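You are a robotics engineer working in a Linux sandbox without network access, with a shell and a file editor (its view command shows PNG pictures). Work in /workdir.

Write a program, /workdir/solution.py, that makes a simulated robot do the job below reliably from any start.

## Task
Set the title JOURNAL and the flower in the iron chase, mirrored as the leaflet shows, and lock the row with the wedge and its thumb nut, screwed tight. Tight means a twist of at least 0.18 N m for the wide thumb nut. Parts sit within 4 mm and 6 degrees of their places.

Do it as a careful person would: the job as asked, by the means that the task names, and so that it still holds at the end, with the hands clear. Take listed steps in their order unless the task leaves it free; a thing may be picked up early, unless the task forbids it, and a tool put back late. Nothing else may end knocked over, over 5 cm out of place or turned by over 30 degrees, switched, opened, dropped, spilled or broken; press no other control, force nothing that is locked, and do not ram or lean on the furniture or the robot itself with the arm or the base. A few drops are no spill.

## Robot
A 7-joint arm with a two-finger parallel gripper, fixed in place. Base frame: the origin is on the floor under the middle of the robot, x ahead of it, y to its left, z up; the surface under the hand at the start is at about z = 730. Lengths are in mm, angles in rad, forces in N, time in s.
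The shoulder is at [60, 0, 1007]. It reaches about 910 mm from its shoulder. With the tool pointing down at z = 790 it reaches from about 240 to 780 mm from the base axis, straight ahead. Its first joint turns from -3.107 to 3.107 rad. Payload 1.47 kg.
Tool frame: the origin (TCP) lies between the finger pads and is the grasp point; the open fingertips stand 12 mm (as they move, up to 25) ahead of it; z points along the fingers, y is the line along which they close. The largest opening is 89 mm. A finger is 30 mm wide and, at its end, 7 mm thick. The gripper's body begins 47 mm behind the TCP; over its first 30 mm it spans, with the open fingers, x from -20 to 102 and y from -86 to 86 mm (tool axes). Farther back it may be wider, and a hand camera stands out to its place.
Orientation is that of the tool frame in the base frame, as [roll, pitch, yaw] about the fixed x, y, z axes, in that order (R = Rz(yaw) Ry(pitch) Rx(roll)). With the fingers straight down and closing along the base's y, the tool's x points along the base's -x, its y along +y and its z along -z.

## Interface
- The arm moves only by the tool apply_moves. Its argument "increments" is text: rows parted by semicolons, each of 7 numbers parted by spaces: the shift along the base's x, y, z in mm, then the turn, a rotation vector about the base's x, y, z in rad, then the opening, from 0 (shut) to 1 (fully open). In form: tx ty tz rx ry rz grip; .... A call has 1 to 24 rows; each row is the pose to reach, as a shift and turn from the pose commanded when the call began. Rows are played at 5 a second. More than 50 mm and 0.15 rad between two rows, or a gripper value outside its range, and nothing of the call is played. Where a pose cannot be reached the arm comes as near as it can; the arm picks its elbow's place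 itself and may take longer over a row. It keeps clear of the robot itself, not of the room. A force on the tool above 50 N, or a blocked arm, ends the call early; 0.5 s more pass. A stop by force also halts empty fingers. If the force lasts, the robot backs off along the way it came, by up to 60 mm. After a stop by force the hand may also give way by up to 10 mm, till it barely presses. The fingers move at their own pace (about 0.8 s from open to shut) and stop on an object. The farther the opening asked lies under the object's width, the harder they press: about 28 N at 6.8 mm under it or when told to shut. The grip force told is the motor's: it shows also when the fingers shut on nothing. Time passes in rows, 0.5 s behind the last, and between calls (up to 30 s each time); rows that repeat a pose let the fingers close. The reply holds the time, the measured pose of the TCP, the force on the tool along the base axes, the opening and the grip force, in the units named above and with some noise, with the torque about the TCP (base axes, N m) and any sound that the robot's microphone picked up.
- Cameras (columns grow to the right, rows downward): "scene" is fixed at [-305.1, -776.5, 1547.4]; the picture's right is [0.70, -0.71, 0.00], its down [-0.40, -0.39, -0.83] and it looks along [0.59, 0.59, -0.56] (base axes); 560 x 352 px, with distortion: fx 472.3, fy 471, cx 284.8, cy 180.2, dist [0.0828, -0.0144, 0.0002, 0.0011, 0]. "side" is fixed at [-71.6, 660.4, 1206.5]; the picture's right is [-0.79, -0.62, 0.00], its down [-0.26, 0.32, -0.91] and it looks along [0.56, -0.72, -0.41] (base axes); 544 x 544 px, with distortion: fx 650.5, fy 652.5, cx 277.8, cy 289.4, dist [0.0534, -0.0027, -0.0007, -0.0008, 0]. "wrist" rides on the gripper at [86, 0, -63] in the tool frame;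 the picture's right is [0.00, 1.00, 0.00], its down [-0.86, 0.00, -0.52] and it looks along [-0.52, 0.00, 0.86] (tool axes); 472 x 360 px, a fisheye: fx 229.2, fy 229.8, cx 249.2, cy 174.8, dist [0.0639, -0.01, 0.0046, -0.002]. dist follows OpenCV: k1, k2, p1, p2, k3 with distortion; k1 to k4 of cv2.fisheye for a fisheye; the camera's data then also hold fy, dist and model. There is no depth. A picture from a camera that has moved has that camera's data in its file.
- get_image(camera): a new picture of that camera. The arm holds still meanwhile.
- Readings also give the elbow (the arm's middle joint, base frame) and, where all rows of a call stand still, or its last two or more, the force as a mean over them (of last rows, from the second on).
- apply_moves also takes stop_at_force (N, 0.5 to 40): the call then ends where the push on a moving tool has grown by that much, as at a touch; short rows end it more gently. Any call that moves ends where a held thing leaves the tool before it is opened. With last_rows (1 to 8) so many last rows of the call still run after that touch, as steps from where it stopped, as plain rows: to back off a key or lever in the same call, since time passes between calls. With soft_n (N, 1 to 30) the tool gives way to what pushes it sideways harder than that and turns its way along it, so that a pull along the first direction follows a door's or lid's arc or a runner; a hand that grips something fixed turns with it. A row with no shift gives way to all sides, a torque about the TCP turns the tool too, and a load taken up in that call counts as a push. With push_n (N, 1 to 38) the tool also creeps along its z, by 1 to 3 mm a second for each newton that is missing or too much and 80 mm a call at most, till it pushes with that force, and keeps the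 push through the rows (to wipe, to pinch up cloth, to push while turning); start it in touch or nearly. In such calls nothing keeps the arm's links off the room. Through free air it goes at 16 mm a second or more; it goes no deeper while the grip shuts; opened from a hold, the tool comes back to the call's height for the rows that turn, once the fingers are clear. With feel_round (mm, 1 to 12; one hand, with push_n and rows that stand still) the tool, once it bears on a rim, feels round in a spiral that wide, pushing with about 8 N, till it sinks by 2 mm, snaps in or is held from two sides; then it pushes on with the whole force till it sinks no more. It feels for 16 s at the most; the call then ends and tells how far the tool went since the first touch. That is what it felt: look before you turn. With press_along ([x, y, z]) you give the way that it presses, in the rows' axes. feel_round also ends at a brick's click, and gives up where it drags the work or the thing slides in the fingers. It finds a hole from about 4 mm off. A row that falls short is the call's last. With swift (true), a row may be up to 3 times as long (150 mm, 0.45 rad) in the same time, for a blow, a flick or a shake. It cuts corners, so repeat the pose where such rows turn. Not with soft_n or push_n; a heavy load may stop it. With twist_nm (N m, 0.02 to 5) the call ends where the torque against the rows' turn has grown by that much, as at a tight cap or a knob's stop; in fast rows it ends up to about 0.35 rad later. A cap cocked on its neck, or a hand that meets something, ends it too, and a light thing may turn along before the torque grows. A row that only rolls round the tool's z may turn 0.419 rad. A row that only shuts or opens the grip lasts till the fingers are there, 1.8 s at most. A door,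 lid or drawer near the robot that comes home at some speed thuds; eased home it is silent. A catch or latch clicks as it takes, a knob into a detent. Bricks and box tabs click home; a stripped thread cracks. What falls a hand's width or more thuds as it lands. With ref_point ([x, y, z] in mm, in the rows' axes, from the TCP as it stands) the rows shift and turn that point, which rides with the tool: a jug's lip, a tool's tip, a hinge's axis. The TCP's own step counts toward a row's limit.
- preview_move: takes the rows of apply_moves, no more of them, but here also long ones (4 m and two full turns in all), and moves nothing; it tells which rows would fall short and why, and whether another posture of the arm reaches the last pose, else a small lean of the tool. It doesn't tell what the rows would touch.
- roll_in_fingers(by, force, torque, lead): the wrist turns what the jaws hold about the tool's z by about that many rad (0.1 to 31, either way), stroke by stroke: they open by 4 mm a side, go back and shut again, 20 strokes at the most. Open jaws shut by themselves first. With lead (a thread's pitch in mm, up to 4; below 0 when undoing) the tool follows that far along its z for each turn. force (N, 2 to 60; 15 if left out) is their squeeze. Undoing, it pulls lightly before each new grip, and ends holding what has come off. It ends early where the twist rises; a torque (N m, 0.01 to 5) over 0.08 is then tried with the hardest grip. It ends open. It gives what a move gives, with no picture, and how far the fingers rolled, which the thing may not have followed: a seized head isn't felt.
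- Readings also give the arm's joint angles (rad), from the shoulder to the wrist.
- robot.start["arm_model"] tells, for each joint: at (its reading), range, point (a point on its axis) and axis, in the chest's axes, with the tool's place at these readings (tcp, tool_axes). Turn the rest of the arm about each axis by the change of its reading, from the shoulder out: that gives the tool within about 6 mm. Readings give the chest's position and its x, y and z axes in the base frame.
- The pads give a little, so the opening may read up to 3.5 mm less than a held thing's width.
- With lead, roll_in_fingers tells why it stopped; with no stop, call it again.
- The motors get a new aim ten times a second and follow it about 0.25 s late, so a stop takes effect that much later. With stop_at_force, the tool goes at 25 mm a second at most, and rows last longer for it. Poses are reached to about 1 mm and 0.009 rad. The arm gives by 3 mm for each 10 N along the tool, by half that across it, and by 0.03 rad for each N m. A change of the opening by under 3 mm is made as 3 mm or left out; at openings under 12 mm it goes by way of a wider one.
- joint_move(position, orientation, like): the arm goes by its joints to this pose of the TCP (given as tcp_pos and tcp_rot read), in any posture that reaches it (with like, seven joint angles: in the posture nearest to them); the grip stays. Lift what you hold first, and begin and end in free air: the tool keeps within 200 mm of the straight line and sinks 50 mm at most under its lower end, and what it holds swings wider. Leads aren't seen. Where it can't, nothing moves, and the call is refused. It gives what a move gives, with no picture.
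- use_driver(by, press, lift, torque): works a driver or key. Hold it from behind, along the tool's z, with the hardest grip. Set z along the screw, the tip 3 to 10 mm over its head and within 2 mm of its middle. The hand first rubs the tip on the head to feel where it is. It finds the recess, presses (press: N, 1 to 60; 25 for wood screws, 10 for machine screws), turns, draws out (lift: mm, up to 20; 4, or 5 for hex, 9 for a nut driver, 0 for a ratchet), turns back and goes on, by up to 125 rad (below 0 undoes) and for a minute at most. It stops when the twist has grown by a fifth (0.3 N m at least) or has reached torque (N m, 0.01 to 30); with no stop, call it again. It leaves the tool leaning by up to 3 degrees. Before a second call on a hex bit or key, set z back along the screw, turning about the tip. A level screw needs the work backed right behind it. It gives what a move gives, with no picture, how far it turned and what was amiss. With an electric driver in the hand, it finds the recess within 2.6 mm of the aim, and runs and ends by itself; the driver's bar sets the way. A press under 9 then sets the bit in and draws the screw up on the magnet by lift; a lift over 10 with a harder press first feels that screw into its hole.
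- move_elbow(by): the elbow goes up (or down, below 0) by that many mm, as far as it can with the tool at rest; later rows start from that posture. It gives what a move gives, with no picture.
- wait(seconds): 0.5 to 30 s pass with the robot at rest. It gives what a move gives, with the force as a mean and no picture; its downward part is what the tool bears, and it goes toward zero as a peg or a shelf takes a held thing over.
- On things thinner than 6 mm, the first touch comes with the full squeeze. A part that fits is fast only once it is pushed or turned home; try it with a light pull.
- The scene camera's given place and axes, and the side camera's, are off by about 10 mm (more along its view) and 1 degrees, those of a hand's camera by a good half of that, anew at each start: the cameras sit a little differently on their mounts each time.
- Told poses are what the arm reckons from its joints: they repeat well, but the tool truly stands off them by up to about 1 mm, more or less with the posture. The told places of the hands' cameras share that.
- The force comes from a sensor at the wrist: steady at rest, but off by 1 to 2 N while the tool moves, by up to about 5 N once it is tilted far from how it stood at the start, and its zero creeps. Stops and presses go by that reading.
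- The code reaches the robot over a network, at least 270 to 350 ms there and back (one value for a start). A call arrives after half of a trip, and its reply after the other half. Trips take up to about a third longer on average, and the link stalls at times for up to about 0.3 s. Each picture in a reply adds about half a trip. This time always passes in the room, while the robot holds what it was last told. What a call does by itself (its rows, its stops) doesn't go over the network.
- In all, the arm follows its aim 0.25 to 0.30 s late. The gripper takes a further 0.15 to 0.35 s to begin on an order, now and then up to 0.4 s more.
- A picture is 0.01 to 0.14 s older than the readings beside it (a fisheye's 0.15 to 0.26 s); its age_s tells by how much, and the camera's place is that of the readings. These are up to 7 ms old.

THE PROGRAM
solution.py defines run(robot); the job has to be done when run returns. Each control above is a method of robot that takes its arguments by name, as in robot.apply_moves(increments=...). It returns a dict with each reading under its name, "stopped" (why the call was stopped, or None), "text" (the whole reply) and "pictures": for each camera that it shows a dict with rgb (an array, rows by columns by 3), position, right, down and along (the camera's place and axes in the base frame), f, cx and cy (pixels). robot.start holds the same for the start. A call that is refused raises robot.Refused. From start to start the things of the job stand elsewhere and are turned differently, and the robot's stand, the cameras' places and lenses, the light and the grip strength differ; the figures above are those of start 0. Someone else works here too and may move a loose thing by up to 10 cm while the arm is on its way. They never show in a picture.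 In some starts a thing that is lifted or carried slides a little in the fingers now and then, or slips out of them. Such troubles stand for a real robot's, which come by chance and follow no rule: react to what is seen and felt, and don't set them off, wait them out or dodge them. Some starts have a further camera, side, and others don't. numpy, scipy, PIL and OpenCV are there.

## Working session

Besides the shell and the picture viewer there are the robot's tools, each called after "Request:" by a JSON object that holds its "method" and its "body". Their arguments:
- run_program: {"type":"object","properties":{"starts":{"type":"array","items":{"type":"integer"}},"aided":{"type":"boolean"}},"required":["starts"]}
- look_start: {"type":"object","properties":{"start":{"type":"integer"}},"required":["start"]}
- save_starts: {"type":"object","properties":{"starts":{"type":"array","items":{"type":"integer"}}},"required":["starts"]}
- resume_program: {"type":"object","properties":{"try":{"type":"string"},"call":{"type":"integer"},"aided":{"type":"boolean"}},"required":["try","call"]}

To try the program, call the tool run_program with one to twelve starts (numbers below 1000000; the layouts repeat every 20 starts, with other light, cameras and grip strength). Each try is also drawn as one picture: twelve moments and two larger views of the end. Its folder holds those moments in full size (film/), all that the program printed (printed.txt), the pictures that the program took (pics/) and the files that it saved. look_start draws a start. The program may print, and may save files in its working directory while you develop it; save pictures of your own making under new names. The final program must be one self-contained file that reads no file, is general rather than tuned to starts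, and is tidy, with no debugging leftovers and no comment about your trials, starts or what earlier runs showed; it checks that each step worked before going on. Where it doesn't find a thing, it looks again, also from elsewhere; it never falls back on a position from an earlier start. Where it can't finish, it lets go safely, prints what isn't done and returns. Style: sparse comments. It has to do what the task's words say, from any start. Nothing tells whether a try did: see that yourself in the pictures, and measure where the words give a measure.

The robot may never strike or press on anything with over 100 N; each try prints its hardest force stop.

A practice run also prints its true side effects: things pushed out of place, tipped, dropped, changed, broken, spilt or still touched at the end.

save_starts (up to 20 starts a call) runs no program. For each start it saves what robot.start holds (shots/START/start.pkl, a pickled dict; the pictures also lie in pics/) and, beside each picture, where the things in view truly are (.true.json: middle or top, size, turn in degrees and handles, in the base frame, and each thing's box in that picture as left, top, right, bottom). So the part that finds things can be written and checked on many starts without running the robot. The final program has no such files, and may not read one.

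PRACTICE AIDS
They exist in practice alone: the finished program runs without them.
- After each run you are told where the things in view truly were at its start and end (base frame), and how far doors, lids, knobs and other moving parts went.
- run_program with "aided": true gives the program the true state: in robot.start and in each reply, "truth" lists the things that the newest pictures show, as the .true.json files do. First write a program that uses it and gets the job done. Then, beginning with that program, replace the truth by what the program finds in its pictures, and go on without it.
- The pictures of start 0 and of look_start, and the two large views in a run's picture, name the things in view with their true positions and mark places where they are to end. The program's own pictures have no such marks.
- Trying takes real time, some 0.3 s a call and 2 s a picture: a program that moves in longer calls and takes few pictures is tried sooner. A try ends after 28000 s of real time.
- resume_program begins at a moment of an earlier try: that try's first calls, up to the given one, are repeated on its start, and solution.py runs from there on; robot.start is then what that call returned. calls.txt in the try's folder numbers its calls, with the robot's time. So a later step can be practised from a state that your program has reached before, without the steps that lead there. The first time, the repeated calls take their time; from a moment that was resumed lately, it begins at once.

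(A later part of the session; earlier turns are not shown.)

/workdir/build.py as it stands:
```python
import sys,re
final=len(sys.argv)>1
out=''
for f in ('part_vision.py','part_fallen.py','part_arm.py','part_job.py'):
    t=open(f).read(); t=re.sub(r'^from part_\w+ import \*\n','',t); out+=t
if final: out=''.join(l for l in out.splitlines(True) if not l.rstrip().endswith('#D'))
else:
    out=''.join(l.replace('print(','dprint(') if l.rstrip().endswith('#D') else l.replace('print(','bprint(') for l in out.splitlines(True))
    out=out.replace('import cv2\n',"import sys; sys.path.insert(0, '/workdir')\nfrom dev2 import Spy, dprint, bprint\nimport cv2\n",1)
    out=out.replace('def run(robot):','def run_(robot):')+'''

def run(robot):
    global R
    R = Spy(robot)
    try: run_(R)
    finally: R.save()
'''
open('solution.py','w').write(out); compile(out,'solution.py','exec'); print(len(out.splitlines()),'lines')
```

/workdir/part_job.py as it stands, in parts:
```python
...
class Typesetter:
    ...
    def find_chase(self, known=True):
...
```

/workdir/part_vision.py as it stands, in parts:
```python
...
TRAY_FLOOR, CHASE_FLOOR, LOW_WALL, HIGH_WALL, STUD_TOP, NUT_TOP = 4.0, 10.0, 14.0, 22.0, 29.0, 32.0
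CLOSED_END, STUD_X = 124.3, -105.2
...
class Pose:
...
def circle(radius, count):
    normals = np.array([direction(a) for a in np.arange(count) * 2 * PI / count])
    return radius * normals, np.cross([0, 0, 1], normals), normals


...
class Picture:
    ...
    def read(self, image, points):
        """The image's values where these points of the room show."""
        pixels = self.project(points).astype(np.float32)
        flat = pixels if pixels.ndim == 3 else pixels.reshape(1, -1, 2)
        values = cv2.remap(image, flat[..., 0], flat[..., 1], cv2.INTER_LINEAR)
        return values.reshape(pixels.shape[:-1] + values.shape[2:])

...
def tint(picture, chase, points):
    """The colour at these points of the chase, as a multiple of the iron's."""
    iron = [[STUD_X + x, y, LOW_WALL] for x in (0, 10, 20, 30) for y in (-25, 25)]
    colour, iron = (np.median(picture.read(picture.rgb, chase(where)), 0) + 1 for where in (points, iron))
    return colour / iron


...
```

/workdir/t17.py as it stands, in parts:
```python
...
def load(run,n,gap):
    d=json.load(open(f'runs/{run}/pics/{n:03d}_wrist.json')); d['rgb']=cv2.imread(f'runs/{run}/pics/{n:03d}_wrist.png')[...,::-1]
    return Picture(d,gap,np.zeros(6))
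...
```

```bash
cd /workdir; cat part_vision.py
```

```text
"""Sets JOURNAL and the flower in the iron chase and locks the row with the wedge and its thumb nut."""
from itertools import combinations, combinations_with_replacement, product

import cv2
import numpy as np
from scipy import ndimage
from scipy.optimize import least_squares
from scipy.spatial.transform import Rotation

PI = np.pi
ROW = ['J', 'O', 'U', 'R', 'N', 'A', 'L', 'flower']

# Heights above the table, and places along the chase (its x points to the closed end), in mm.
TRAY_FLOOR, CHASE_FLOOR, LOW_WALL, HIGH_WALL, STUD_TOP, NUT_TOP = 4.0, 10.0, 14.0, 22.0, 29.0, 32.0
CLOSED_END, STUD_X = 124.3, -105.2
BODY = 30.0


# ---------------------------------------------------------------- geometry

def wrap(angle):
    return (angle + PI) % (2 * PI) - PI


def unit(v):
    return v / (np.linalg.norm(v, axis=-1, keepdims=True) + 1e-12)


def direction(angle):
    return np.array([np.cos(angle), np.sin(angle), 0.0])


def turn(vector):
    return Rotation.from_rotvec(vector).as_matrix()


class Pose:
    def __init__(self, p=(0, 0, 0), R=np.eye(3)):
        self.p, self.R = np.array(p, float), R

    def __call__(self, points):
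        return np.asarray(points, float) @ self.R.T + self.p

    def __matmul__(self, other):
        return Pose(self(other.p), self.R @ other.R)

    def inverse(self):
        return Pose(-self.p @ self.R, self.R.T)

    def nudged(self, step):
        return self @ Pose(step[:3], turn(step[3:]))

    def shifted(self, by):
        return Pose(self.p + by, self.R)

    def at_height(self, z):
        return Pose([*self.p[:2], z], self.R)

    @property
    def yaw(self):
        return np.arctan2(self.R[1, 0], self.R[0, 0])


def level(x, y, z, yaw):
    return Pose([x, y, z], turn([0, 0, yaw]))


def hits(origins, rays, boxes, nearest=0.0, farthest=np.inf):
    """Which rays meet one of the boxes (rows of x0, x1, y0, y1, z0, z1)?"""
    rays = np.where(abs(rays) < 1e-9, 1e-9, rays)[..., None, :]
    origins = origins[..., None, :]
    a, b = (boxes[:, 0::2] - origins) / rays, (boxes[:, 1::2] - origins) / rays
    enter, leave = np.minimum(a, b).max(-1), np.maximum(a, b).min(-1)
    return ((leave > enter) & (leave > nearest) & (enter < farthest)).any(-1)


def fingertip(gap):
    """How far the fingertips stand ahead of the TCP at this opening."""
    return float(np.interp(gap, [0, 14, 30, 40, 50, 70, 89], [24.4, 25.4, 25.2, 24.2, 23.0, 19.0, 12.4]))


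# ---------------------------------------------------------------- shapes of the parts

def circle(radius, count):
    normals = np.array([direction(a) for a in np.arange(count) * 2 * PI / count])
    return radius * normals, np.cross([0, 0, 1], normals), normals


def line(a, b, normal, step):
    a, b = np.array(a, float), np.array(b, float)
    count = max(2, int(np.linalg.norm(b - a) / step))
    points = a + (np.arange(count)[:, None] + 1) / (count + 1) * (b - a)
    return points, np.tile(unit(b - a), (count, 1)), np.tile(unit(np.array(normal, float)), (count, 1))


def join(edges):
    return tuple(np.vstack(part) for part in zip(*edges))


def silhouette(boxes, eye, step):
    """Points, tangents and outward normals of the boxes' level edges that stand out against the background."""
    edges = []
    for x0, x1, y0, y1, z0, z1 in boxes:
        for z, up in ((z0, -1), (z1, 1)):
            edges += [line((x0, y, z), (x1, y, z), (0, out, up), step) for y, out in ((y0, -1), (y1, 1))]
            edges += [line((x, y0, z), (x, y1, z), (out, 0, up), step) for x, out in ((x0, -1), (x1, 1))]
    points, tangents, normals = join(edges)
    across = unit(np.cross(tangents, points - eye))
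    across *= np.sign((across * normals).sum(1))[:, None]
    keep = np.ones(len(points), bool)
    for margin in (0.05, 2.0):
        keep &= ~hits(eye, points + margin * across - eye, boxes)
    return points[keep], tangents[keep], across[keep]


def arc(x, y, radius, start, end):
    return [(x + radius * np.cos(a), y + radius * np.sin(a)) for a in np.radians(np.linspace(start, end, 13))]


class Block:
    """A type block. Its origin is the middle of the face; y is up in the mirrored glyph."""
    height = 22.0
    grip_point = (0, 0, -7.5)

    def __init__(self, name, width, strokes, pen=2.15, symmetric=False):
        self.name, self.width, self.symmetric = name, width, symmetric
        self.channel = 'petal' if name == 'flower' else 'wood'
        self.boxes = np.array([[-width / 2, width / 2, -BODY / 2, BODY / 2, -self.height, 0]])
        x, y = np.meshgrid(np.arange(-80, 81) * 0.2, np.arange(-80, 81) * 0.2)
        grid = np.stack([x, y], -1)
        self.clear = np.full(x.shape, np.inf)
        for stroke in map(np.array, strokes):
            for a, b in zip(stroke, stroke[1:]):
                t = np.clip((grid - a) @ (b - a) / ((b - a) @ (b - a) + 1e-9), 0, 1)
                self.clear = np.minimum(self.clear, np.linalg.norm(grid - a - t[..., None] * (b - a), axis=-1) - pen)
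        contours, _ = cv2.findContours((self.clear < 0).astype(np.uint8), cv2.RETR_LIST, cv2.CHAIN_APPROX_NONE)
        j, i = np.vstack(contours)[::5, 0].T
        dy, dx = np.gradient(ndimage.gaussian_filter(self.clear, 2), 0.2)
        normals = np.stack([dx[i, j], dy[i, j], 0 * i], 1)
        smooth = np.linalg.norm(normals, axis=1) > 0.93
        normals = unit(normals)
        points = np.stack([x[i, j], y[i, j], 0 * i], 1) - self.clear[i, j][:, None] * normals
        self.outline = points[smooth], np.cross([0, 0, 1], normals[smooth]), normals[smooth]

    def edges(self, eye):
        """The glyph stands 1 mm proud: its foot shows on the near side, its top on the far side."""
        points, tangents, normals = self.outline
        far = (normals * (eye - points)).sum(1) < 0
        return points + np.outer(far, [0, 0, 1]), tangents, normals

    def face(self, blur=0.9):
        """Points 1 mm apart on the face, and how much bare wood shows at each."""
        columns = int(self.width - 1.6) // 2
        x, y = np.meshgrid(np.arange(-columns, columns + 1.0), np.arange(-14, 15.0))
        bare = ndimage.gaussian_filter((self.clear > 0).astype(np.float32), blur / 0.2)
        return np.stack([x, y, 0 * x + 0.5], -1), bare[(80 + 5 * y).astype(int), (80 + 5 * x).astype(int)]


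class Wedge:
    """Its origin is the top of the hole; x points to the end that meets the row."""
    name, height, width, channel, symmetric = 'wedge', 12.0, 61.0, 'colour', False
    grip_point = (12, 0, -6)
    boxes = np.array([[-18.5, 42.5, -15, 15, -12, 0]])
    top = np.array([[x, y, 0] for x in range(-16, 41, 4) for y in range(-12, 13, 4) if np.hypot(x, y) > 6])

    def edges(self, eye):
        return join([silhouette(self.boxes, eye, 2.5), circle(3.5, 28)])


class Nut:
    """Its origin is the top of the hole."""
    name, height, width, channel, symmetric = 'nut', 10.0, 25.6, 'colour', True
    grip_point = (0, 0, -7.5)
    boxes = np.array([[-12.8, 12.8, -12.8, 12.8, -10, 0]])
    top = circle(8, 24)[0]

    def edges(self, eye):
        points, tangents, normals = circle(12.4, 48)
        far = normals @ unit(eye) < 0.1
        return join([(points[far], tangents[far], normals[far]), circle(3.3, 28)])


class Chase:
    """Its origin is on the table under its middle."""
    name, channel = 'chase', 'wood'
    boxes = np.array([[-61.9, 136, -36, 36, 4, HIGH_WALL], [-124.3, -61.9, -36, 36, 4, LOW_WALL],
                      [-136, -124.3, -36, 36, 4, 18]])
    relief = np.array([[-136, 136, -36, 36, 0, CHASE_FLOOR], [CLOSED_END, 136, -36, 36, 0, HIGH_WALL], boxes[2],
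                       [-61.9, 136, 15.3, 36, 0, HIGH_WALL], [-61.9, 136, -36, -15.3, 0, HIGH_WALL],
                       [-136, -61.9, 15.3, 36, 0, LOW_WALL], [-136, -61.9, -36, -15.3, 0, LOW_WALL],
                       [STUD_X - 3, STUD_X + 3, -3, 3, 0, STUD_TOP]])

    def edges(self, eye):
        """The outline, without the middle of a far end, which the parts may hide."""
        edges = silhouette(self.boxes, eye, 3.0)
        x, y, _ = edges[0].T
        hidden = (abs(y) < 22) & (x * (x - eye[0]) > 0)
        return tuple(values[~hidden] for values in edges)


CAP = 10.85
BLOCKS = {block.name: block for block in (
    Block('J', 16.8, [[(-4.45, CAP)] + arc(0, -6.4, 4.45, 180, 360) + [(4.45, -5.9)]]),
    Block('O', 24.0, [arc(0, 2.8, 8.05, 0, 180) + arc(0, -2.8, 8.05, 180, 360) + [(8.05, 2.8)]], symmetric=True),
    Block('U', 22.7, [[(-7.45, CAP)] + arc(0, -3.4, 7.45, 180, 360) + [(7.45, CAP)]]),
    Block('R', 21.7, [[(6.9, -CAP), (6.9, CAP)] + arc(-1.3, 5.45, 5.4, 90, 270) + [(6.9, 0.05)],
                      [(0.3, 0), (-6.9, -CAP)]]),
    Block('N', 25.0, [[(-8.7, CAP), (-8.7, -CAP), (8.7, CAP), (8.7, -CAP)]], symmetric=True),
    Block('A', 26.4, [[(-9.3, -CAP), (0, CAP), (9.3, -CAP)], [(-6.5, -4.3), (6.5, -4.3)]]),
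    Block('L', 19.2, [[(5.65, CAP), (5.65, -CAP), (-5.65, -CAP)]]),
    Block('flower', 28.0, [[petal, petal] for petal in ((6.9, 0), (-6.9, 0), (0, 6.9), (0, -6.9))], 4.7, True),
    Block('E', 20.4, [[(-6.1, CAP), (6.1, CAP), (6.1, -CAP), (-6.1, -CAP)], [(6.1, 0), (-3.7, 0)]]),
    Block('T', 18.0, [[(-5.1, CAP), (5.1, CAP)], [(0, CAP), (0, -CAP)]]),
    Block('K', 26.7, [[(9.5, CAP), (9.5, -CAP)], [(-9.5, CAP), (9.5, -2)], [(2.5, 2.5), (-9.5, -CAP)]]))}
WEDGE, NUT, CHASE = Wedge(), Nut(), Chase()


# ---------------------------------------------------------------- the hand camera

MOUNT = Pose([86, 0, -63], Rotation.from_matrix([[0, -0.856, -0.517], [1, 0, 0], [0, -0.517, 0.856]]).as_matrix())
TONES = {'wood': np.float32([0.5, 1.0, -0.8]), 'petal': np.float32([-0.3, 1.0, 0.0])}


class Picture:
    def __init__(self, data, gap, correction):
        self.data, self.gap = data, gap
        axes = np.array([data['right'], data['down'], data['along']]).T
        self.told = Pose(data['position'], Rotation.from_matrix(axes).as_matrix())
        self.tool = self.told @ MOUNT.inverse()
        self.correct(correction)
        self.rgb = np.asarray(data['rgb'], np.float32)
        soft = cv2.GaussianBlur(self.rgb, (0, 0), 0.6)
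        self.channels = {name: (soft @ tone)[..., None] for name, tone in TONES.items()}
        self.channels['colour'] = np.log(soft + 15)
        self.usable = self._usable()

    def correct(self, correction):
        self.camera = self.told.nudged(correction)
        self.eye = self.camera.p

    def _usable(self):
        """The pixels inside the lens's circle that the gripper leaves free."""
        height, width = self.rgb.shape[:2]
        pixels = np.stack(np.meshgrid(np.arange(width), np.arange(height)), -1)
        rays = self.rays(pixels[::2, ::2])
        inner, tip = self.gap / 2, fingertip(self.gap)
        boxes = [[-45, 45, -90, 90, -200, -42]]
        for y0, y1 in ((inner - 0.5, inner + 13), (-inner - 13, -inner + 0.5)):
            boxes += [[-17, 17, y0, y1, -60, tip + 1.5]]
        for y0, y1 in ((inner - 6, 100), (-100, -inner + 6)):
            boxes += [[-22, 22, y0, y1, -100, tip - 45]]
        free = ~hits(self.tool.inverse()(self.eye), rays @ self.tool.R, np.array(boxes))
        free &= rays @ self.camera.R[:, 2] > np.cos(0.98)
        free = cv2.resize(free.astype(np.uint8), (width, height), interpolation=cv2.INTER_NEAREST)
        return cv2.erode(free, np.ones((5, 5), np.uint8), borderValue=0).astype(np.float32)

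    def cover(self, part, pose):
        """Counts the pixels of a held part as hidden."""
        x0, x1 = part.boxes[0, :2]
        hull = [[x, y, z] for x in (x0 - 2, x1 + 2) for y in (-16.5, 16.5) for z in (2, -part.height - 3)]
        cv2.fillConvexPoly(self.usable, cv2.convexHull(np.round(self.project(pose(hull))).astype(np.int32)), 0)

    def _stretch(self, angle):
        k, q = self.data['dist'], angle * angle
        return 1 + q * (k[0] + q * (k[1] + q * (k[2] + q * k[3])))

    def project(self, points):
        d, v = self.data, (np.asarray(points, float) - self.eye) @ self.camera.R
        radius = np.hypot(v[..., 0], v[..., 1]) + 1e-9
        angle = np.minimum(np.arctan2(radius, v[..., 2]), 1.5)
        scale = angle * self._stretch(angle) / radius
        return np.stack([d['f'] * scale * v[..., 0] + d['cx'], d['fy'] * scale * v[..., 1] + d['cy']], -1)

    def rays(self, pixels):
        d = self.data
        a, b = (pixels[..., 0] - d['cx']) / d['f'], (pixels[..., 1] - d['cy']) / d['fy']
        angle = radius = np.hypot(a, b) + 1e-9
        for _ in range(6):
            angle = radius / self._stretch(angle)
        return np.stack([a / radius * np.sin(angle), b / radius * np.sin(angle), np.cos(angle)], -1) @ self.camera.R.T

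    def read(self, image, points):
        """The image's values where these points of the room show."""
        pixels = self.project(points).astype(np.float32)
        flat = pixels if pixels.ndim == 3 else pixels.reshape(1, -1, 2)
        values = cv2.remap(image, flat[..., 0], flat[..., 1], cv2.INTER_LINEAR)
        return values.reshape(pixels.shape[:-1] + values.shape[2:])

    def shows(self, points):
        return self.read(self.usable, points) > 0.99


def plane(pose, half_x, half_y, step):
    """A grid of points in the pose's xy plane."""
    nx, ny = int(half_x / step), int(half_y / step)
    x, y = np.meshgrid(np.arange(-nx, nx + 1) * step, np.arange(-ny, ny + 1) * step)
    return pose(np.stack([x, y, 0 * x], -1))


def find_edges(picture, part, pose, reach):
    """Looks for the part's edges within reach (px) of where the pose puts them."""
    points, tangents, normals = part.edges(pose.inverse()(picture.eye))
    seen = picture.shows(pose(points))
    points, tangents, normals = points[seen], tangents[seen], normals[seen]
    pixels = picture.project(pose(points))
    along = unit(picture.project(pose(points + 0.1 * tangents)) - pixels)
    out = along[:, ::-1] * [1, -1]
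    out *= np.sign(((picture.project(pose(points + 0.1 * normals)) - pixels) * out).sum(1))[:, None]
    offsets = np.arange(-reach - 1, reach + 1.01, 0.25)
    spots = (pixels[:, None, None] + offsets[:, None, None] * out[:, None, None]
             + np.array([-0.8, 0, 0.8])[:, None] * along[:, None, None])
    image = picture.channels[part.channel]
    profile = np.stack([ndimage.map_coordinates(layer, [spots[..., 1], spots[..., 0]], order=1, mode='nearest').mean(2)
                        for layer in image.transpose(2, 0, 1)], -1)
    slope = profile[:, 6:] - profile[:, :-6]
    slope = slope[..., 0] if part.channel in TONES else np.linalg.norm(slope, axis=-1)
    slope = ndimage.gaussian_filter1d(slope, 1.5, axis=1, mode='nearest')
    peak = slope.argmax(1)
    inner = np.clip(peak, 1, slope.shape[1] - 2)
    before, top, after = (slope[np.arange(len(peak)), inner + k] for k in (-1, 0, 1))
    offset = offsets[inner + 3] + 0.125 * (before - after) / np.minimum(before - 2 * top + after, -1e-9)
    found = (peak == inner) & (top > (2.5 if part.channel in TONES else 0.03))
    return points, pixels + np.clip(offset, -reach - 1, reach + 1)[:, None] * out, out, found


def fit(picture, part, pose, reaches=(3, 2, 1.5), freedom=(10, 10, 0, 0, 0, 0.2)):
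    """Fits the pose to the edges. Returns it, and the share of edge points that agree."""
    freedom = np.array(freedom, float)
    state = np.zeros(6)
    for reach in reaches:
        points, targets, out, found = find_edges(picture, part, pose.nudged(state * freedom), reach)
        if found.sum() < 12:
            return pose, 0.0
        errors = [((picture.project(pose.nudged((state + step) * freedom)(points)) - targets) * out).sum(1)
                  for step in np.vstack([np.zeros(6), 1e-3 * np.eye(6)])]
        error, slopes = errors[0], (np.array(errors[1:]) - errors[0]).T / 1e-3
        for scale in (0.6, 0.35, 0.25, 0.25):
            weight = found / (1 + (error / (scale * reach)) ** 2)
            normal = slopes.T @ (weight[:, None] * slopes) + np.eye(6)
            step = -np.linalg.solve(normal, slopes.T @ (weight * error) + state)
            state, error = state + step, error + slopes @ step
    return pose.nudged(state * freedom), float(np.mean(found & (abs(error) < 0.8)))


def peaks(score, least, spacing, most):
    rows, columns = np.nonzero((score == ndimage.maximum_filter(score, spacing)) & (score > least))
    return sorted(zip(rows, columns), key=lambda place: -score[place])[:most]


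def likeness(picture, block, pose):
    """How well the picture shows this block's face at this pose, from 0 to 1."""
    points, bare = block.face(max(0.6, np.linalg.norm(pose.p - picture.eye) / 220))
    points = pose(points)
    seen = picture.shows(points)
    if seen.mean() < 0.8:
        return 0.0
    values, bare = picture.read(picture.channels[block.channel], points)[seen], bare[seen]
    if bare.min() > 0.3:
        return 0.0
    colours = picture.read(picture.rgb, points)[seen]
    wood, ink = (np.median(colours[where], 0) + 1 for where in (bare > 0.7, bare <= 0.3))
    redness = ink[0] / ink[1] * wood[1] / wood[0]
    if (redness > 1.35) != (block.name == 'flower') or not 0.85 < wood[0] / wood[1] < 1.6 or values.std() < 2:
        return 0.0
    tone = TONES[block.channel]
    flaws = [wood[2] / wood[1] - 0.9, (ink @ tone) / max(wood @ tone, 1) - 0.68, 0.85 - redness]
    return float(np.corrcoef(values, bare)[0, 1] - np.maximum(flaws, 0).sum())


def find_blocks(picture, middle, half, blocks, yaws):
    """Searches a square around middle (at the height of the faces). Returns (likeness, block, pose), best first."""
    guesses = []
    faces = [(block, block.face(1.1)[1]) for block in blocks]
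    for yaw in yaws:
        points = plane(level(*middle, yaw), half + 15, half + 15, 1.0)
        seen = picture.shows(points) & (unit(points - picture.eye)[..., 2] < -0.5)
        seen = cv2.blur(seen.astype(np.float32), (17, 25)) > 0.85
        grain = (2 * (np.indices(seen.shape).sum(0) % 2)).astype(np.float32)
        images = {channel: picture.read(picture.channels[channel], points) + grain for channel in TONES}
        for block, face in faces:
            rows, columns = face.shape[0] // 2, face.shape[1] // 2
            inside = np.s_[rows:-rows, columns:-columns]
            score = cv2.matchTemplate(images[block.channel], face, cv2.TM_CCOEFF_NORMED) * seen[inside]
            if score.max() > 0.55:
                guesses += [(score[place], block, level(*points[inside][place], yaw))
                            for place in peaks(score, 0.55, 9, 3)]
    results, tried = [], []
    for _, block, pose in sorted(guesses, key=lambda guess: -guess[0]):
        near = [other for other, place in tried if np.linalg.norm(place - pose.p) < 12]
        if block in near or len(near) > 2 or len(tried) > 60:
            continue
        tried.append((block, pose.p))
        pose, share = fit(picture, block, pose)
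        if share > 0.6:
            results.append((likeness(picture, block, pose), block, pose))
    kept = []
    for result in sorted(results, key=lambda result: -result[0]):
        if result[0] > 0.72 and all(np.linalg.norm(result[2].p - other[2].p) > 15 for other in kept):
            kept.append(result)
    return kept


def dark_holes(picture, middle, half):
    points = plane(level(*middle, 0), half + 10, half + 10, 0.7)
    image = np.log(picture.read(picture.rgb.max(2), points) + 8)
    image = cv2.GaussianBlur(image, (0, 0), 1.8)
    around = np.min([np.roll(image, np.round(10 * direction(a)[:2]).astype(int), (0, 1))
                     for a in np.arange(10) * PI / 5], 0)
    seen = cv2.erode(picture.shows(points).astype(np.uint8), np.ones((15, 15), np.uint8), borderValue=0)
    return [points[place] for place in peaks((around - image) * seen, 0.12, 9, 12)]


def find_holed(picture, part, middle, half, yaws):
    """Searches for the wedge or the nut by its hole. Returns the pose, or None."""
    best, best_score = None, 1.05
    for hole in dark_holes(picture, middle, half):
        ring = picture.read(picture.rgb, hole + circle(7.5, 16)[0])
        red, green, blue = np.median(ring, 0) + 1
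        if (blue < 0.52 * green and green < 1.1 * red) != (part is NUT) or green > 1.12 * red:
            continue
        poses = [level(*hole, yaw) for yaw in (yaws if part is WEDGE else yaws[:1])]
        pose, share = fit(picture, part, max(poses, key=lambda pose: edge_contrast(picture, part, pose)))
        mottle = np.ptp(np.percentile(picture.read(picture.channels['colour'], pose(part.top)).mean(1), (10, 90)))
        score = share + 2 * edge_contrast(picture, part, pose) - mottle / 2
        if score > best_score:
            best, best_score = pose, score
    return best


def edge_contrast(picture, part, pose):
    points, _, normals = part.edges(pose.inverse()(picture.eye))
    inside, outside = (picture.read(picture.channels['colour'], pose(points + k * normals)) for k in (-2, 2))
    return np.minimum(np.linalg.norm(inside - outside, axis=1), 0.4) @ picture.shows(pose(points)) / len(points)


def find_chase(pictures, middle, half):
    """Searches for an iron frame of the chase's size. Returns the score and a pose, which may be end for end."""
    step = 2.5
    points = plane(level(*middle, 0), half + 150, half + 150, step)
    iron, steepest = np.zeros(points.shape[:2], np.float32), np.full(points.shape[:2], 0.45)
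    for picture in pictures:
        rgb = picture.read(picture.rgb, points)
        warmth = (rgb[..., :2].max(-1) - rgb[..., 2]) / (rgb.sum(-1) + 10)
        steep = -unit(points - picture.eye)[..., 2] * picture.shows(points)
        better = steep > steepest
        if better.any():
            cold = np.clip((np.percentile(warmth[steep > 0.45], 70) - warmth - 0.11) / 0.04, -1, 1)
            iron[better], steepest[better] = cold[better], steep[better]
    best = 0.0, None
    grid = plane(Pose(), 155, 155, step)
    for yaw in np.radians(np.arange(0, 180, 3)):
        x, y = abs(level(0, 0, 0, -yaw)(grid)[..., :2]).transpose(2, 0, 1)
        beyond = np.maximum(x - 136, y - 36)
        kernel = np.zeros(x.shape, np.float32)
        for zone, weight in (((beyond < -2) & (beyond > -16), 0.5), ((beyond > 3) & (y > 39) & (beyond < 14), -0.35),
                             ((beyond > 3) & (y <= 39) & (beyond < 14), -0.15)):
            kernel[zone] = weight / zone.sum()
        score = cv2.filter2D(iron, -1, kernel, borderType=cv2.BORDER_CONSTANT)
        place = np.unravel_index(score.argmax(), score.shape)
        if score[place] > best[0]:
            best = float(score[place]), level(*points[place], yaw)
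    return best


def stud_gleam(picture, chase):
    """How much brighter than the iron around it the place of the stud is; None if that is out of view."""
    axis = [[STUD_X, 0, z] for z in np.linspace(CHASE_FLOOR + 4, STUD_TOP, 12)]
    stud, around = (chase(np.vstack([circle(r, 8)[0] + point for r in radii for point in axis]))
                    for radii in ((0.7, 2), (7, 9)))
    if not picture.shows(stud).all():
        return None
    light = picture.rgb.mean(2)
    return np.percentile(picture.read(light, stud), 90) / (np.percentile(picture.read(light, around), 70) + 3)


def tint(picture, chase, points):
    """The colour at these points of the chase, as a multiple of the iron's."""
    iron = [[STUD_X + x, y, LOW_WALL] for x in (0, 10, 20, 30) for y in (-25, 25)]
    colour, iron = (np.median(picture.read(picture.rgb, chase(where)), 0) + 1 for where in (points, iron))
    return colour / iron


def shows_wedge(picture, chase):
    red, _, blue = tint(picture, chase, circle(5, 8)[0] + [STUD_X + 26, 0, CHASE_FLOOR + WEDGE.height])
    return red > 1.25 * blue


def shows_nut(picture, chase):
    _, green, blue = tint(picture, chase, circle(8, 12)[0] + [STUD_X, 0, NUT_TOP + 2])
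    return blue < 0.52 * green


def calibrate(sightings, correction, face_z):
    """Finds the camera's true seat on the hand, and the faces' height, from blocks seen in several pictures."""
    pictures = list({id(picture): picture for picture, _, _ in sightings}.values())
    names = sorted({name for _, name, _ in sightings})
    places = [np.median([pose.p[:2] for _, other, pose in sightings if other == name], 0) for name in names]
    pixels = [picture.project(pose([0, 0, 0.5])) for picture, _, pose in sightings]

    def miss(x):
        blocks, play = x[7:7 + 2 * len(names)].reshape(-1, 2), x[7 + 2 * len(names):].reshape(-1, 3)
        for picture in pictures:
            picture.correct(x[:6])
        errors = [picture.project([*blocks[names.index(name)], x[6] + 0.5] + play[pictures.index(picture)]) - pixel
                  for (picture, name, _), pixel in zip(sightings, pixels)]
        return np.concatenate([np.ravel(errors) / 0.2, play.ravel() / 0.25, x[:3] / 10, x[3:6] / 0.02])

    start = np.concatenate([correction, [face_z], *places, np.zeros(3 * len(pictures))])
    solution = least_squares(miss, start, loss='soft_l1', f_scale=1.5, x_scale='jac')
    solution = least_squares(miss, solution.x, loss='cauchy', f_scale=2.0, x_scale='jac')
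    scatter = 0.2 * np.percentile(abs(miss(solution.x)[:2 * len(sightings)]), 85)
    return solution.x[:6], solution.x[6], scatter
```

```bash
cd /workdir; cat margins.py; cat dev2.py; cat tr.sh; ls runs | tail -30
```

```text
from part_job import *
import pickle,glob,re,sys
np.set_printoptions(precision=2,suppress=True,linewidth=200)
runs=sorted(r for pat in sys.argv[1:] for r in glob.glob(f'runs/{pat}*') if glob.glob(r+'/points.pkl'))
tr=[];seen=[];cal=[];W=[];N=[];noW=[];noN=[];ch=[];held=[]
for r in runs:
    lastcal=None
    for l in open(r+'/trace.txt'):
        f=lambda s:list(map(float,re.findall(r'-?\d+\.?\d*',s)))
        if l.startswith('  track'): v=f(l); tr.append((v[4],np.hypot(v[0],v[1]),abs(v[3]),r))
        if l.startswith('  seen'): v=f(l); seen.append((v[2]-4,l.split()[1],r))
        if l.startswith('cal'): v=f(l); lastcal=(v[0],v[-1])
        if l.startswith('chase'): ch.append(f(l)[0])
        if l.startswith('  held'): held.append(float(l.split('share')[1].split()[0]))
    if lastcal: cal.append(lastcal)
    L=pickle.load(open(r+'/log.pkl','rb')); PP=pickle.load(open(r+'/points.pkl','rb'))
    if 'nut' not in PP or 'last look' not in PP: continue
    P=PP['nut']; chase=Pose(*P['chase'])
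    for x in L:
        if abs(x['gap']-70)<2 and PP['flower']['n']<x['n']<=PP['last look']['n'] and x['o']['tcp_pos'][2]<850:
            p=Picture(x['pic'],x['gap'],P['correction'])
            a=tint(p,chase,circle(5,8)[0]+[STUD_X+26,0,CHASE_FLOOR+WEDGE.height]); b=tint(p,chase,circle(8,12)[0]+[STUD_X,0,NUT_TOP+2])
            (W if x['n']>PP['wedge']['n'] else noW).append(round(float(a[0]/a[2]),2)); (N if x['n']>PP['nut']['n'] else noN).append(round(float(b[2]/b[1]),2))
print(len(runs),'runs'); t=np.array([x[:3] for x in tr]); print('track share',np.percentile(t[:,0],[0,1,2,5,50]),'low',[(x[0],x[3][-7:]) for x in tr if x[0]<.82][:20])
z=np.array([x[0] for x in seen]); print('seen dz',np.percentile(z,[0,1,5,50,95,99,100]),[(round(x[0],1),x[1],x[2][-7:]) for x in seen if abs(x[0])>2.2])
print('cal',np.percentile(cal,[0,50,100],axis=0).T,'chase',np.percentile(ch,[0,5,50]),'held',np.percentile(held,[0,5,50]))
print('wedge',sorted(W)[:8],'none',sorted(noW)[-5:]); print('nut',sorted(N)[-8:],'none',sorted(noN)[:5])
import pickle, numpy as np
np.set_printoptions(precision=2, suppress=True, linewidth=200)
def dprint(*a):
    with open('trace.txt', 'a') as f: print(*a, file=f)
def bprint(*a):
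    print(*a); dprint(*a)
class Spy:
    """wraps the robot, keeps truth and a log"""
    def __init__(s, robot):
        s._r = robot; s.points = {}; s.start = robot.start; s.Refused = robot.Refused; s.th = {}; s.log = []; s.n = 0; s.last = robot.start; s._take(robot.start)
    def _take(s, o):
        for t in o.get('truth') or []:
            k = t['name'].replace('letter ', '').replace(' block', '').split()[-1]
            s.th[{'ornament': 'flower'}.get(k, k.upper() if len(k) == 1 else k)] = t
    def __getattr__(s, name):
        f = getattr(s._r, name)
        def call(**kw):
            o = f(**kw); s.n += 1; s._take(o)
            if 'tcp_pos' in o:
                s.last = o
                extra = [l for l in o['text'].split('\n') if 'sound' in l or 'heard' in l or 'left the' in l or 'slip' in l]
                if extra: s.say('NOTE')
                with open('all.txt', 'a') as out: print(s.n, name, {k: v for k, v in kw.items() if k != 'increments'}, o['clock'], o['tcp_pos'], o['tcp_rot'], 'F', o['wrist_force'], 'T', o['wrist_torque'], 'w', o['gripper_width'], o['gripper_force'], o['joint angles'], o['stopped'] or '', file=out)
            if name == 'get_image':
                s.log.append(dict(n=s.n, pic=list(o['pictures'].values())[0], truth=dict(s.th), gap=s.last['gripper_width'], o={k: v for k, v in s.last.items() if k not in ('pictures', 'truth')}))
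            return o
        return call
    def say(s, tag=''):
        o = s.last
        dprint(s.n, tag, 't', o['clock'], 'p', o['tcp_pos'], o['tcp_rot'], 'F', o['wrist_force'], 'T', o['wrist_torque'], 'w', o['gripper_width'], o['gripper_force'], 'j7', o['joint angles'][6], o['stopped'] or '', [l for l in o['text'].split('\n') if not l.startswith(('clock', 'tcp', 'wrist', 'gripper', 'joint', 'elbow', 'chest', 'stopped'))] or '')
    def rel(s, k, ref='chase'):
        t, c = s.th.get(k), s.th.get(ref)
        if not t or not c: return None
        a = np.radians(c['yaw']); d = np.array(t['centre']) - c['centre']
        return np.array([d[0] * np.cos(a) + d[1] * np.sin(a), -d[0] * np.sin(a) + d[1] * np.cos(a), t['centre'][2], t['yaw'] - c['yaw'], t['tilt']])
    def checkpoint(s, job, name):
        P = lambda p: None if p is None else (p.p, p.R)
        s.points[name] = dict(n=s.n, table=job.table, places={k: P(v) for k, v in job.places.items()}, homes={k: P(v) for k, v in job.homes.items()},
            chase=P(job.chase), rear=job.rear, done=list(job.done), correction=job.arm.correction, bias=getattr(job.arm, 'bias', None))
        dprint('== STEP', name, 'n', s.n)
        pickle.dump(s.points, open('points.pkl', 'wb'))
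    def restore(s, job, Pose, run, name):
        d = pickle.load(open(f'/workdir/runs/{run}/points.pkl', 'rb'))[name]
        job.table, job.rear, job.done, job.chase = d['table'], d['rear'], d['done'], Pose(*d['chase'])
        job.places = {k: Pose(*v) for k, v in d['places'].items()}; job.homes = {k: Pose(*v) for k, v in d['homes'].items()}
        job.arm.correction, job.arm.bias = d['correction'], d['bias']
    def save(s): pickle.dump(s.log, open('log.pkl', 'wb'))
#!/bin/bash
# short view of a trace
grep -vE '^  (track|held|pushed|proof)|^cal|^stock|^chase' runs/$1/trace.txt | sed -E "s/ F \[.*\] w / w /; s/ j7.*//" | cut -c1-170
023_start17
023_start18
023_start19
023_start2
023_start5
023_start7
023_start8
023_start9
024_start2
025_start18
026_start9
027_start25
027_start27
028_start25
028_start27
029_start40
029_start41
029_start42
029_start43
029_start44
029_start45
030_start42
031_start42
031_start43
031_start46
031_start47
031_start48
031_start49
031_start50
031_start51
```

```bash
cd /workdir; cat > t22.py <<'E'
from part_job import *
import pickle,glob,re,sys
np.set_printoptions(precision=2,suppress=True,linewidth=200)
runs=sorted(r for pat in sys.argv[1:] for r in glob.glob(f'runs/{pat}*') if glob.glob(r+'/points.pkl'))
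for r in runs:
    PP=pickle.load(open(r+'/points.pkl','rb'))
    if 'nut' not in PP or 'last look' not in PP: continue
    L=pickle.load(open(r+'/log.pkl','rb'))
    P=PP['nut']; chase=Pose(*P['chase'])
    out=[]
    for x in L:
        if abs(x['gap']-70)<2 and PP['wedge']['n']<x['n']<=PP['last look']['n'] and x['o']['tcp_pos'][2]<850:
            p=Picture(x['pic'],x['gap'],P['correction'])
            b=tint(p,chase,circle(8,12)[0]+[STUD_X,0,NUT_TOP+2])
            out.append(('N' if x['n']>PP['nut']['n'] else 'w', round(float(b[2]/b[1]),2)))
    s=None
    ov=[x for x in L if x['n']<=PP['J']['n'] and abs(x['o']['tcp_pos'][2]-1030)<5][:4]
    ps=[Picture(x['pic'],x['gap'],np.zeros(6)) for x in ov]
    s=find_chase(ps,[500,0,748],280)[0]
    print(r[5:],out,'overview %.2f'%s,flush=True)
E
python3 t22.py 022 023 024 025 026 027 028 031
```

```text
022_start12 [('w', 0.74), ('N', 0.73), ('N', 0.26), ('N', 0.27)] overview 0.91
023_start1 [('w', 0.75), ('N', 0.77), ('N', 0.3), ('N', 0.31)] overview 0.98
023_start13 [('w', 0.7), ('N', 0.71), ('N', 0.3), ('N', 0.29)] overview 0.96
023_start16 [('w', 0.7), ('N', 0.68), ('N', 0.26), ('N', 0.25)] overview 0.98
023_start17 [('w', 0.63), ('N', 0.66), ('N', 0.27), ('N', 0.26)] overview 0.94
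023_start18 [('w', 0.82), ('N', 0.82), ('N', 0.32), ('N', 0.32)] overview 0.99
023_start19 [('w', 0.78), ('N', 0.78), ('N', 0.28), ('N', 0.31)] overview 0.92
023_start2 [('w', 0.59), ('N', 0.6), ('N', 0.61), ('N', 0.16), ('N', 0.18)] overview 0.99
023_start5 [('w', 0.71), ('N', 0.7), ('N', 0.3), ('N', 0.28)] overview 0.84
023_start7 [('w', 0.78), ('N', 0.79), ('N', 0.31), ('N', 0.31)] overview 0.94
023_start8 [('w', 0.64), ('N', 0.65), ('N', 0.22), ('N', 0.2)] overview 0.92
028_start27 [('w', 0.78), ('N', 0.31), ('N', 0.31)] overview 0.97
031_start46 [('w', 0.76), ('N', 0.23), ('N', 0.25)] overview 0.97
031_start47 [('w', 0.79), ('N', 0.31), ('N', 0.31)] overview 0.99
031_start48 [('w', 0.66), ('N', 0.24), ('N', 0.23)] overview 0.97
031_start49 [('w', 0.78), ('N', 0.3), ('N', 0.32)] overview 0.96
031_start50 [('w', 0.78), ('N', 0.26), ('N', 0.29)] overview 0.98
031_start51 [('w', 0.79), ('N', 0.3), ('N', 0.31)] overview 0.98
```

```bash
cd /workdir; python3 - <<'E'
t=open('part_vision.py').read()
t=t.replace("""    _, green, blue = tint(picture, chase, circle(8, 12)[0] + [STUD_X, 0, NUT_TOP + 2])
    return blue < 0.52 * green""","""    _, green, blue = tint(picture, chase, circle(8, 12)[0] + [STUD_X, 0, NUT_TOP + 2])
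    return blue < 0.48 * green""")
open('part_vision.py','w').write(t)
E
python3 build.py; timeout 500 python3 smoke.py 028_start27 200 | tail -5
```

```text
1486 lines
The row is set and locked.
```

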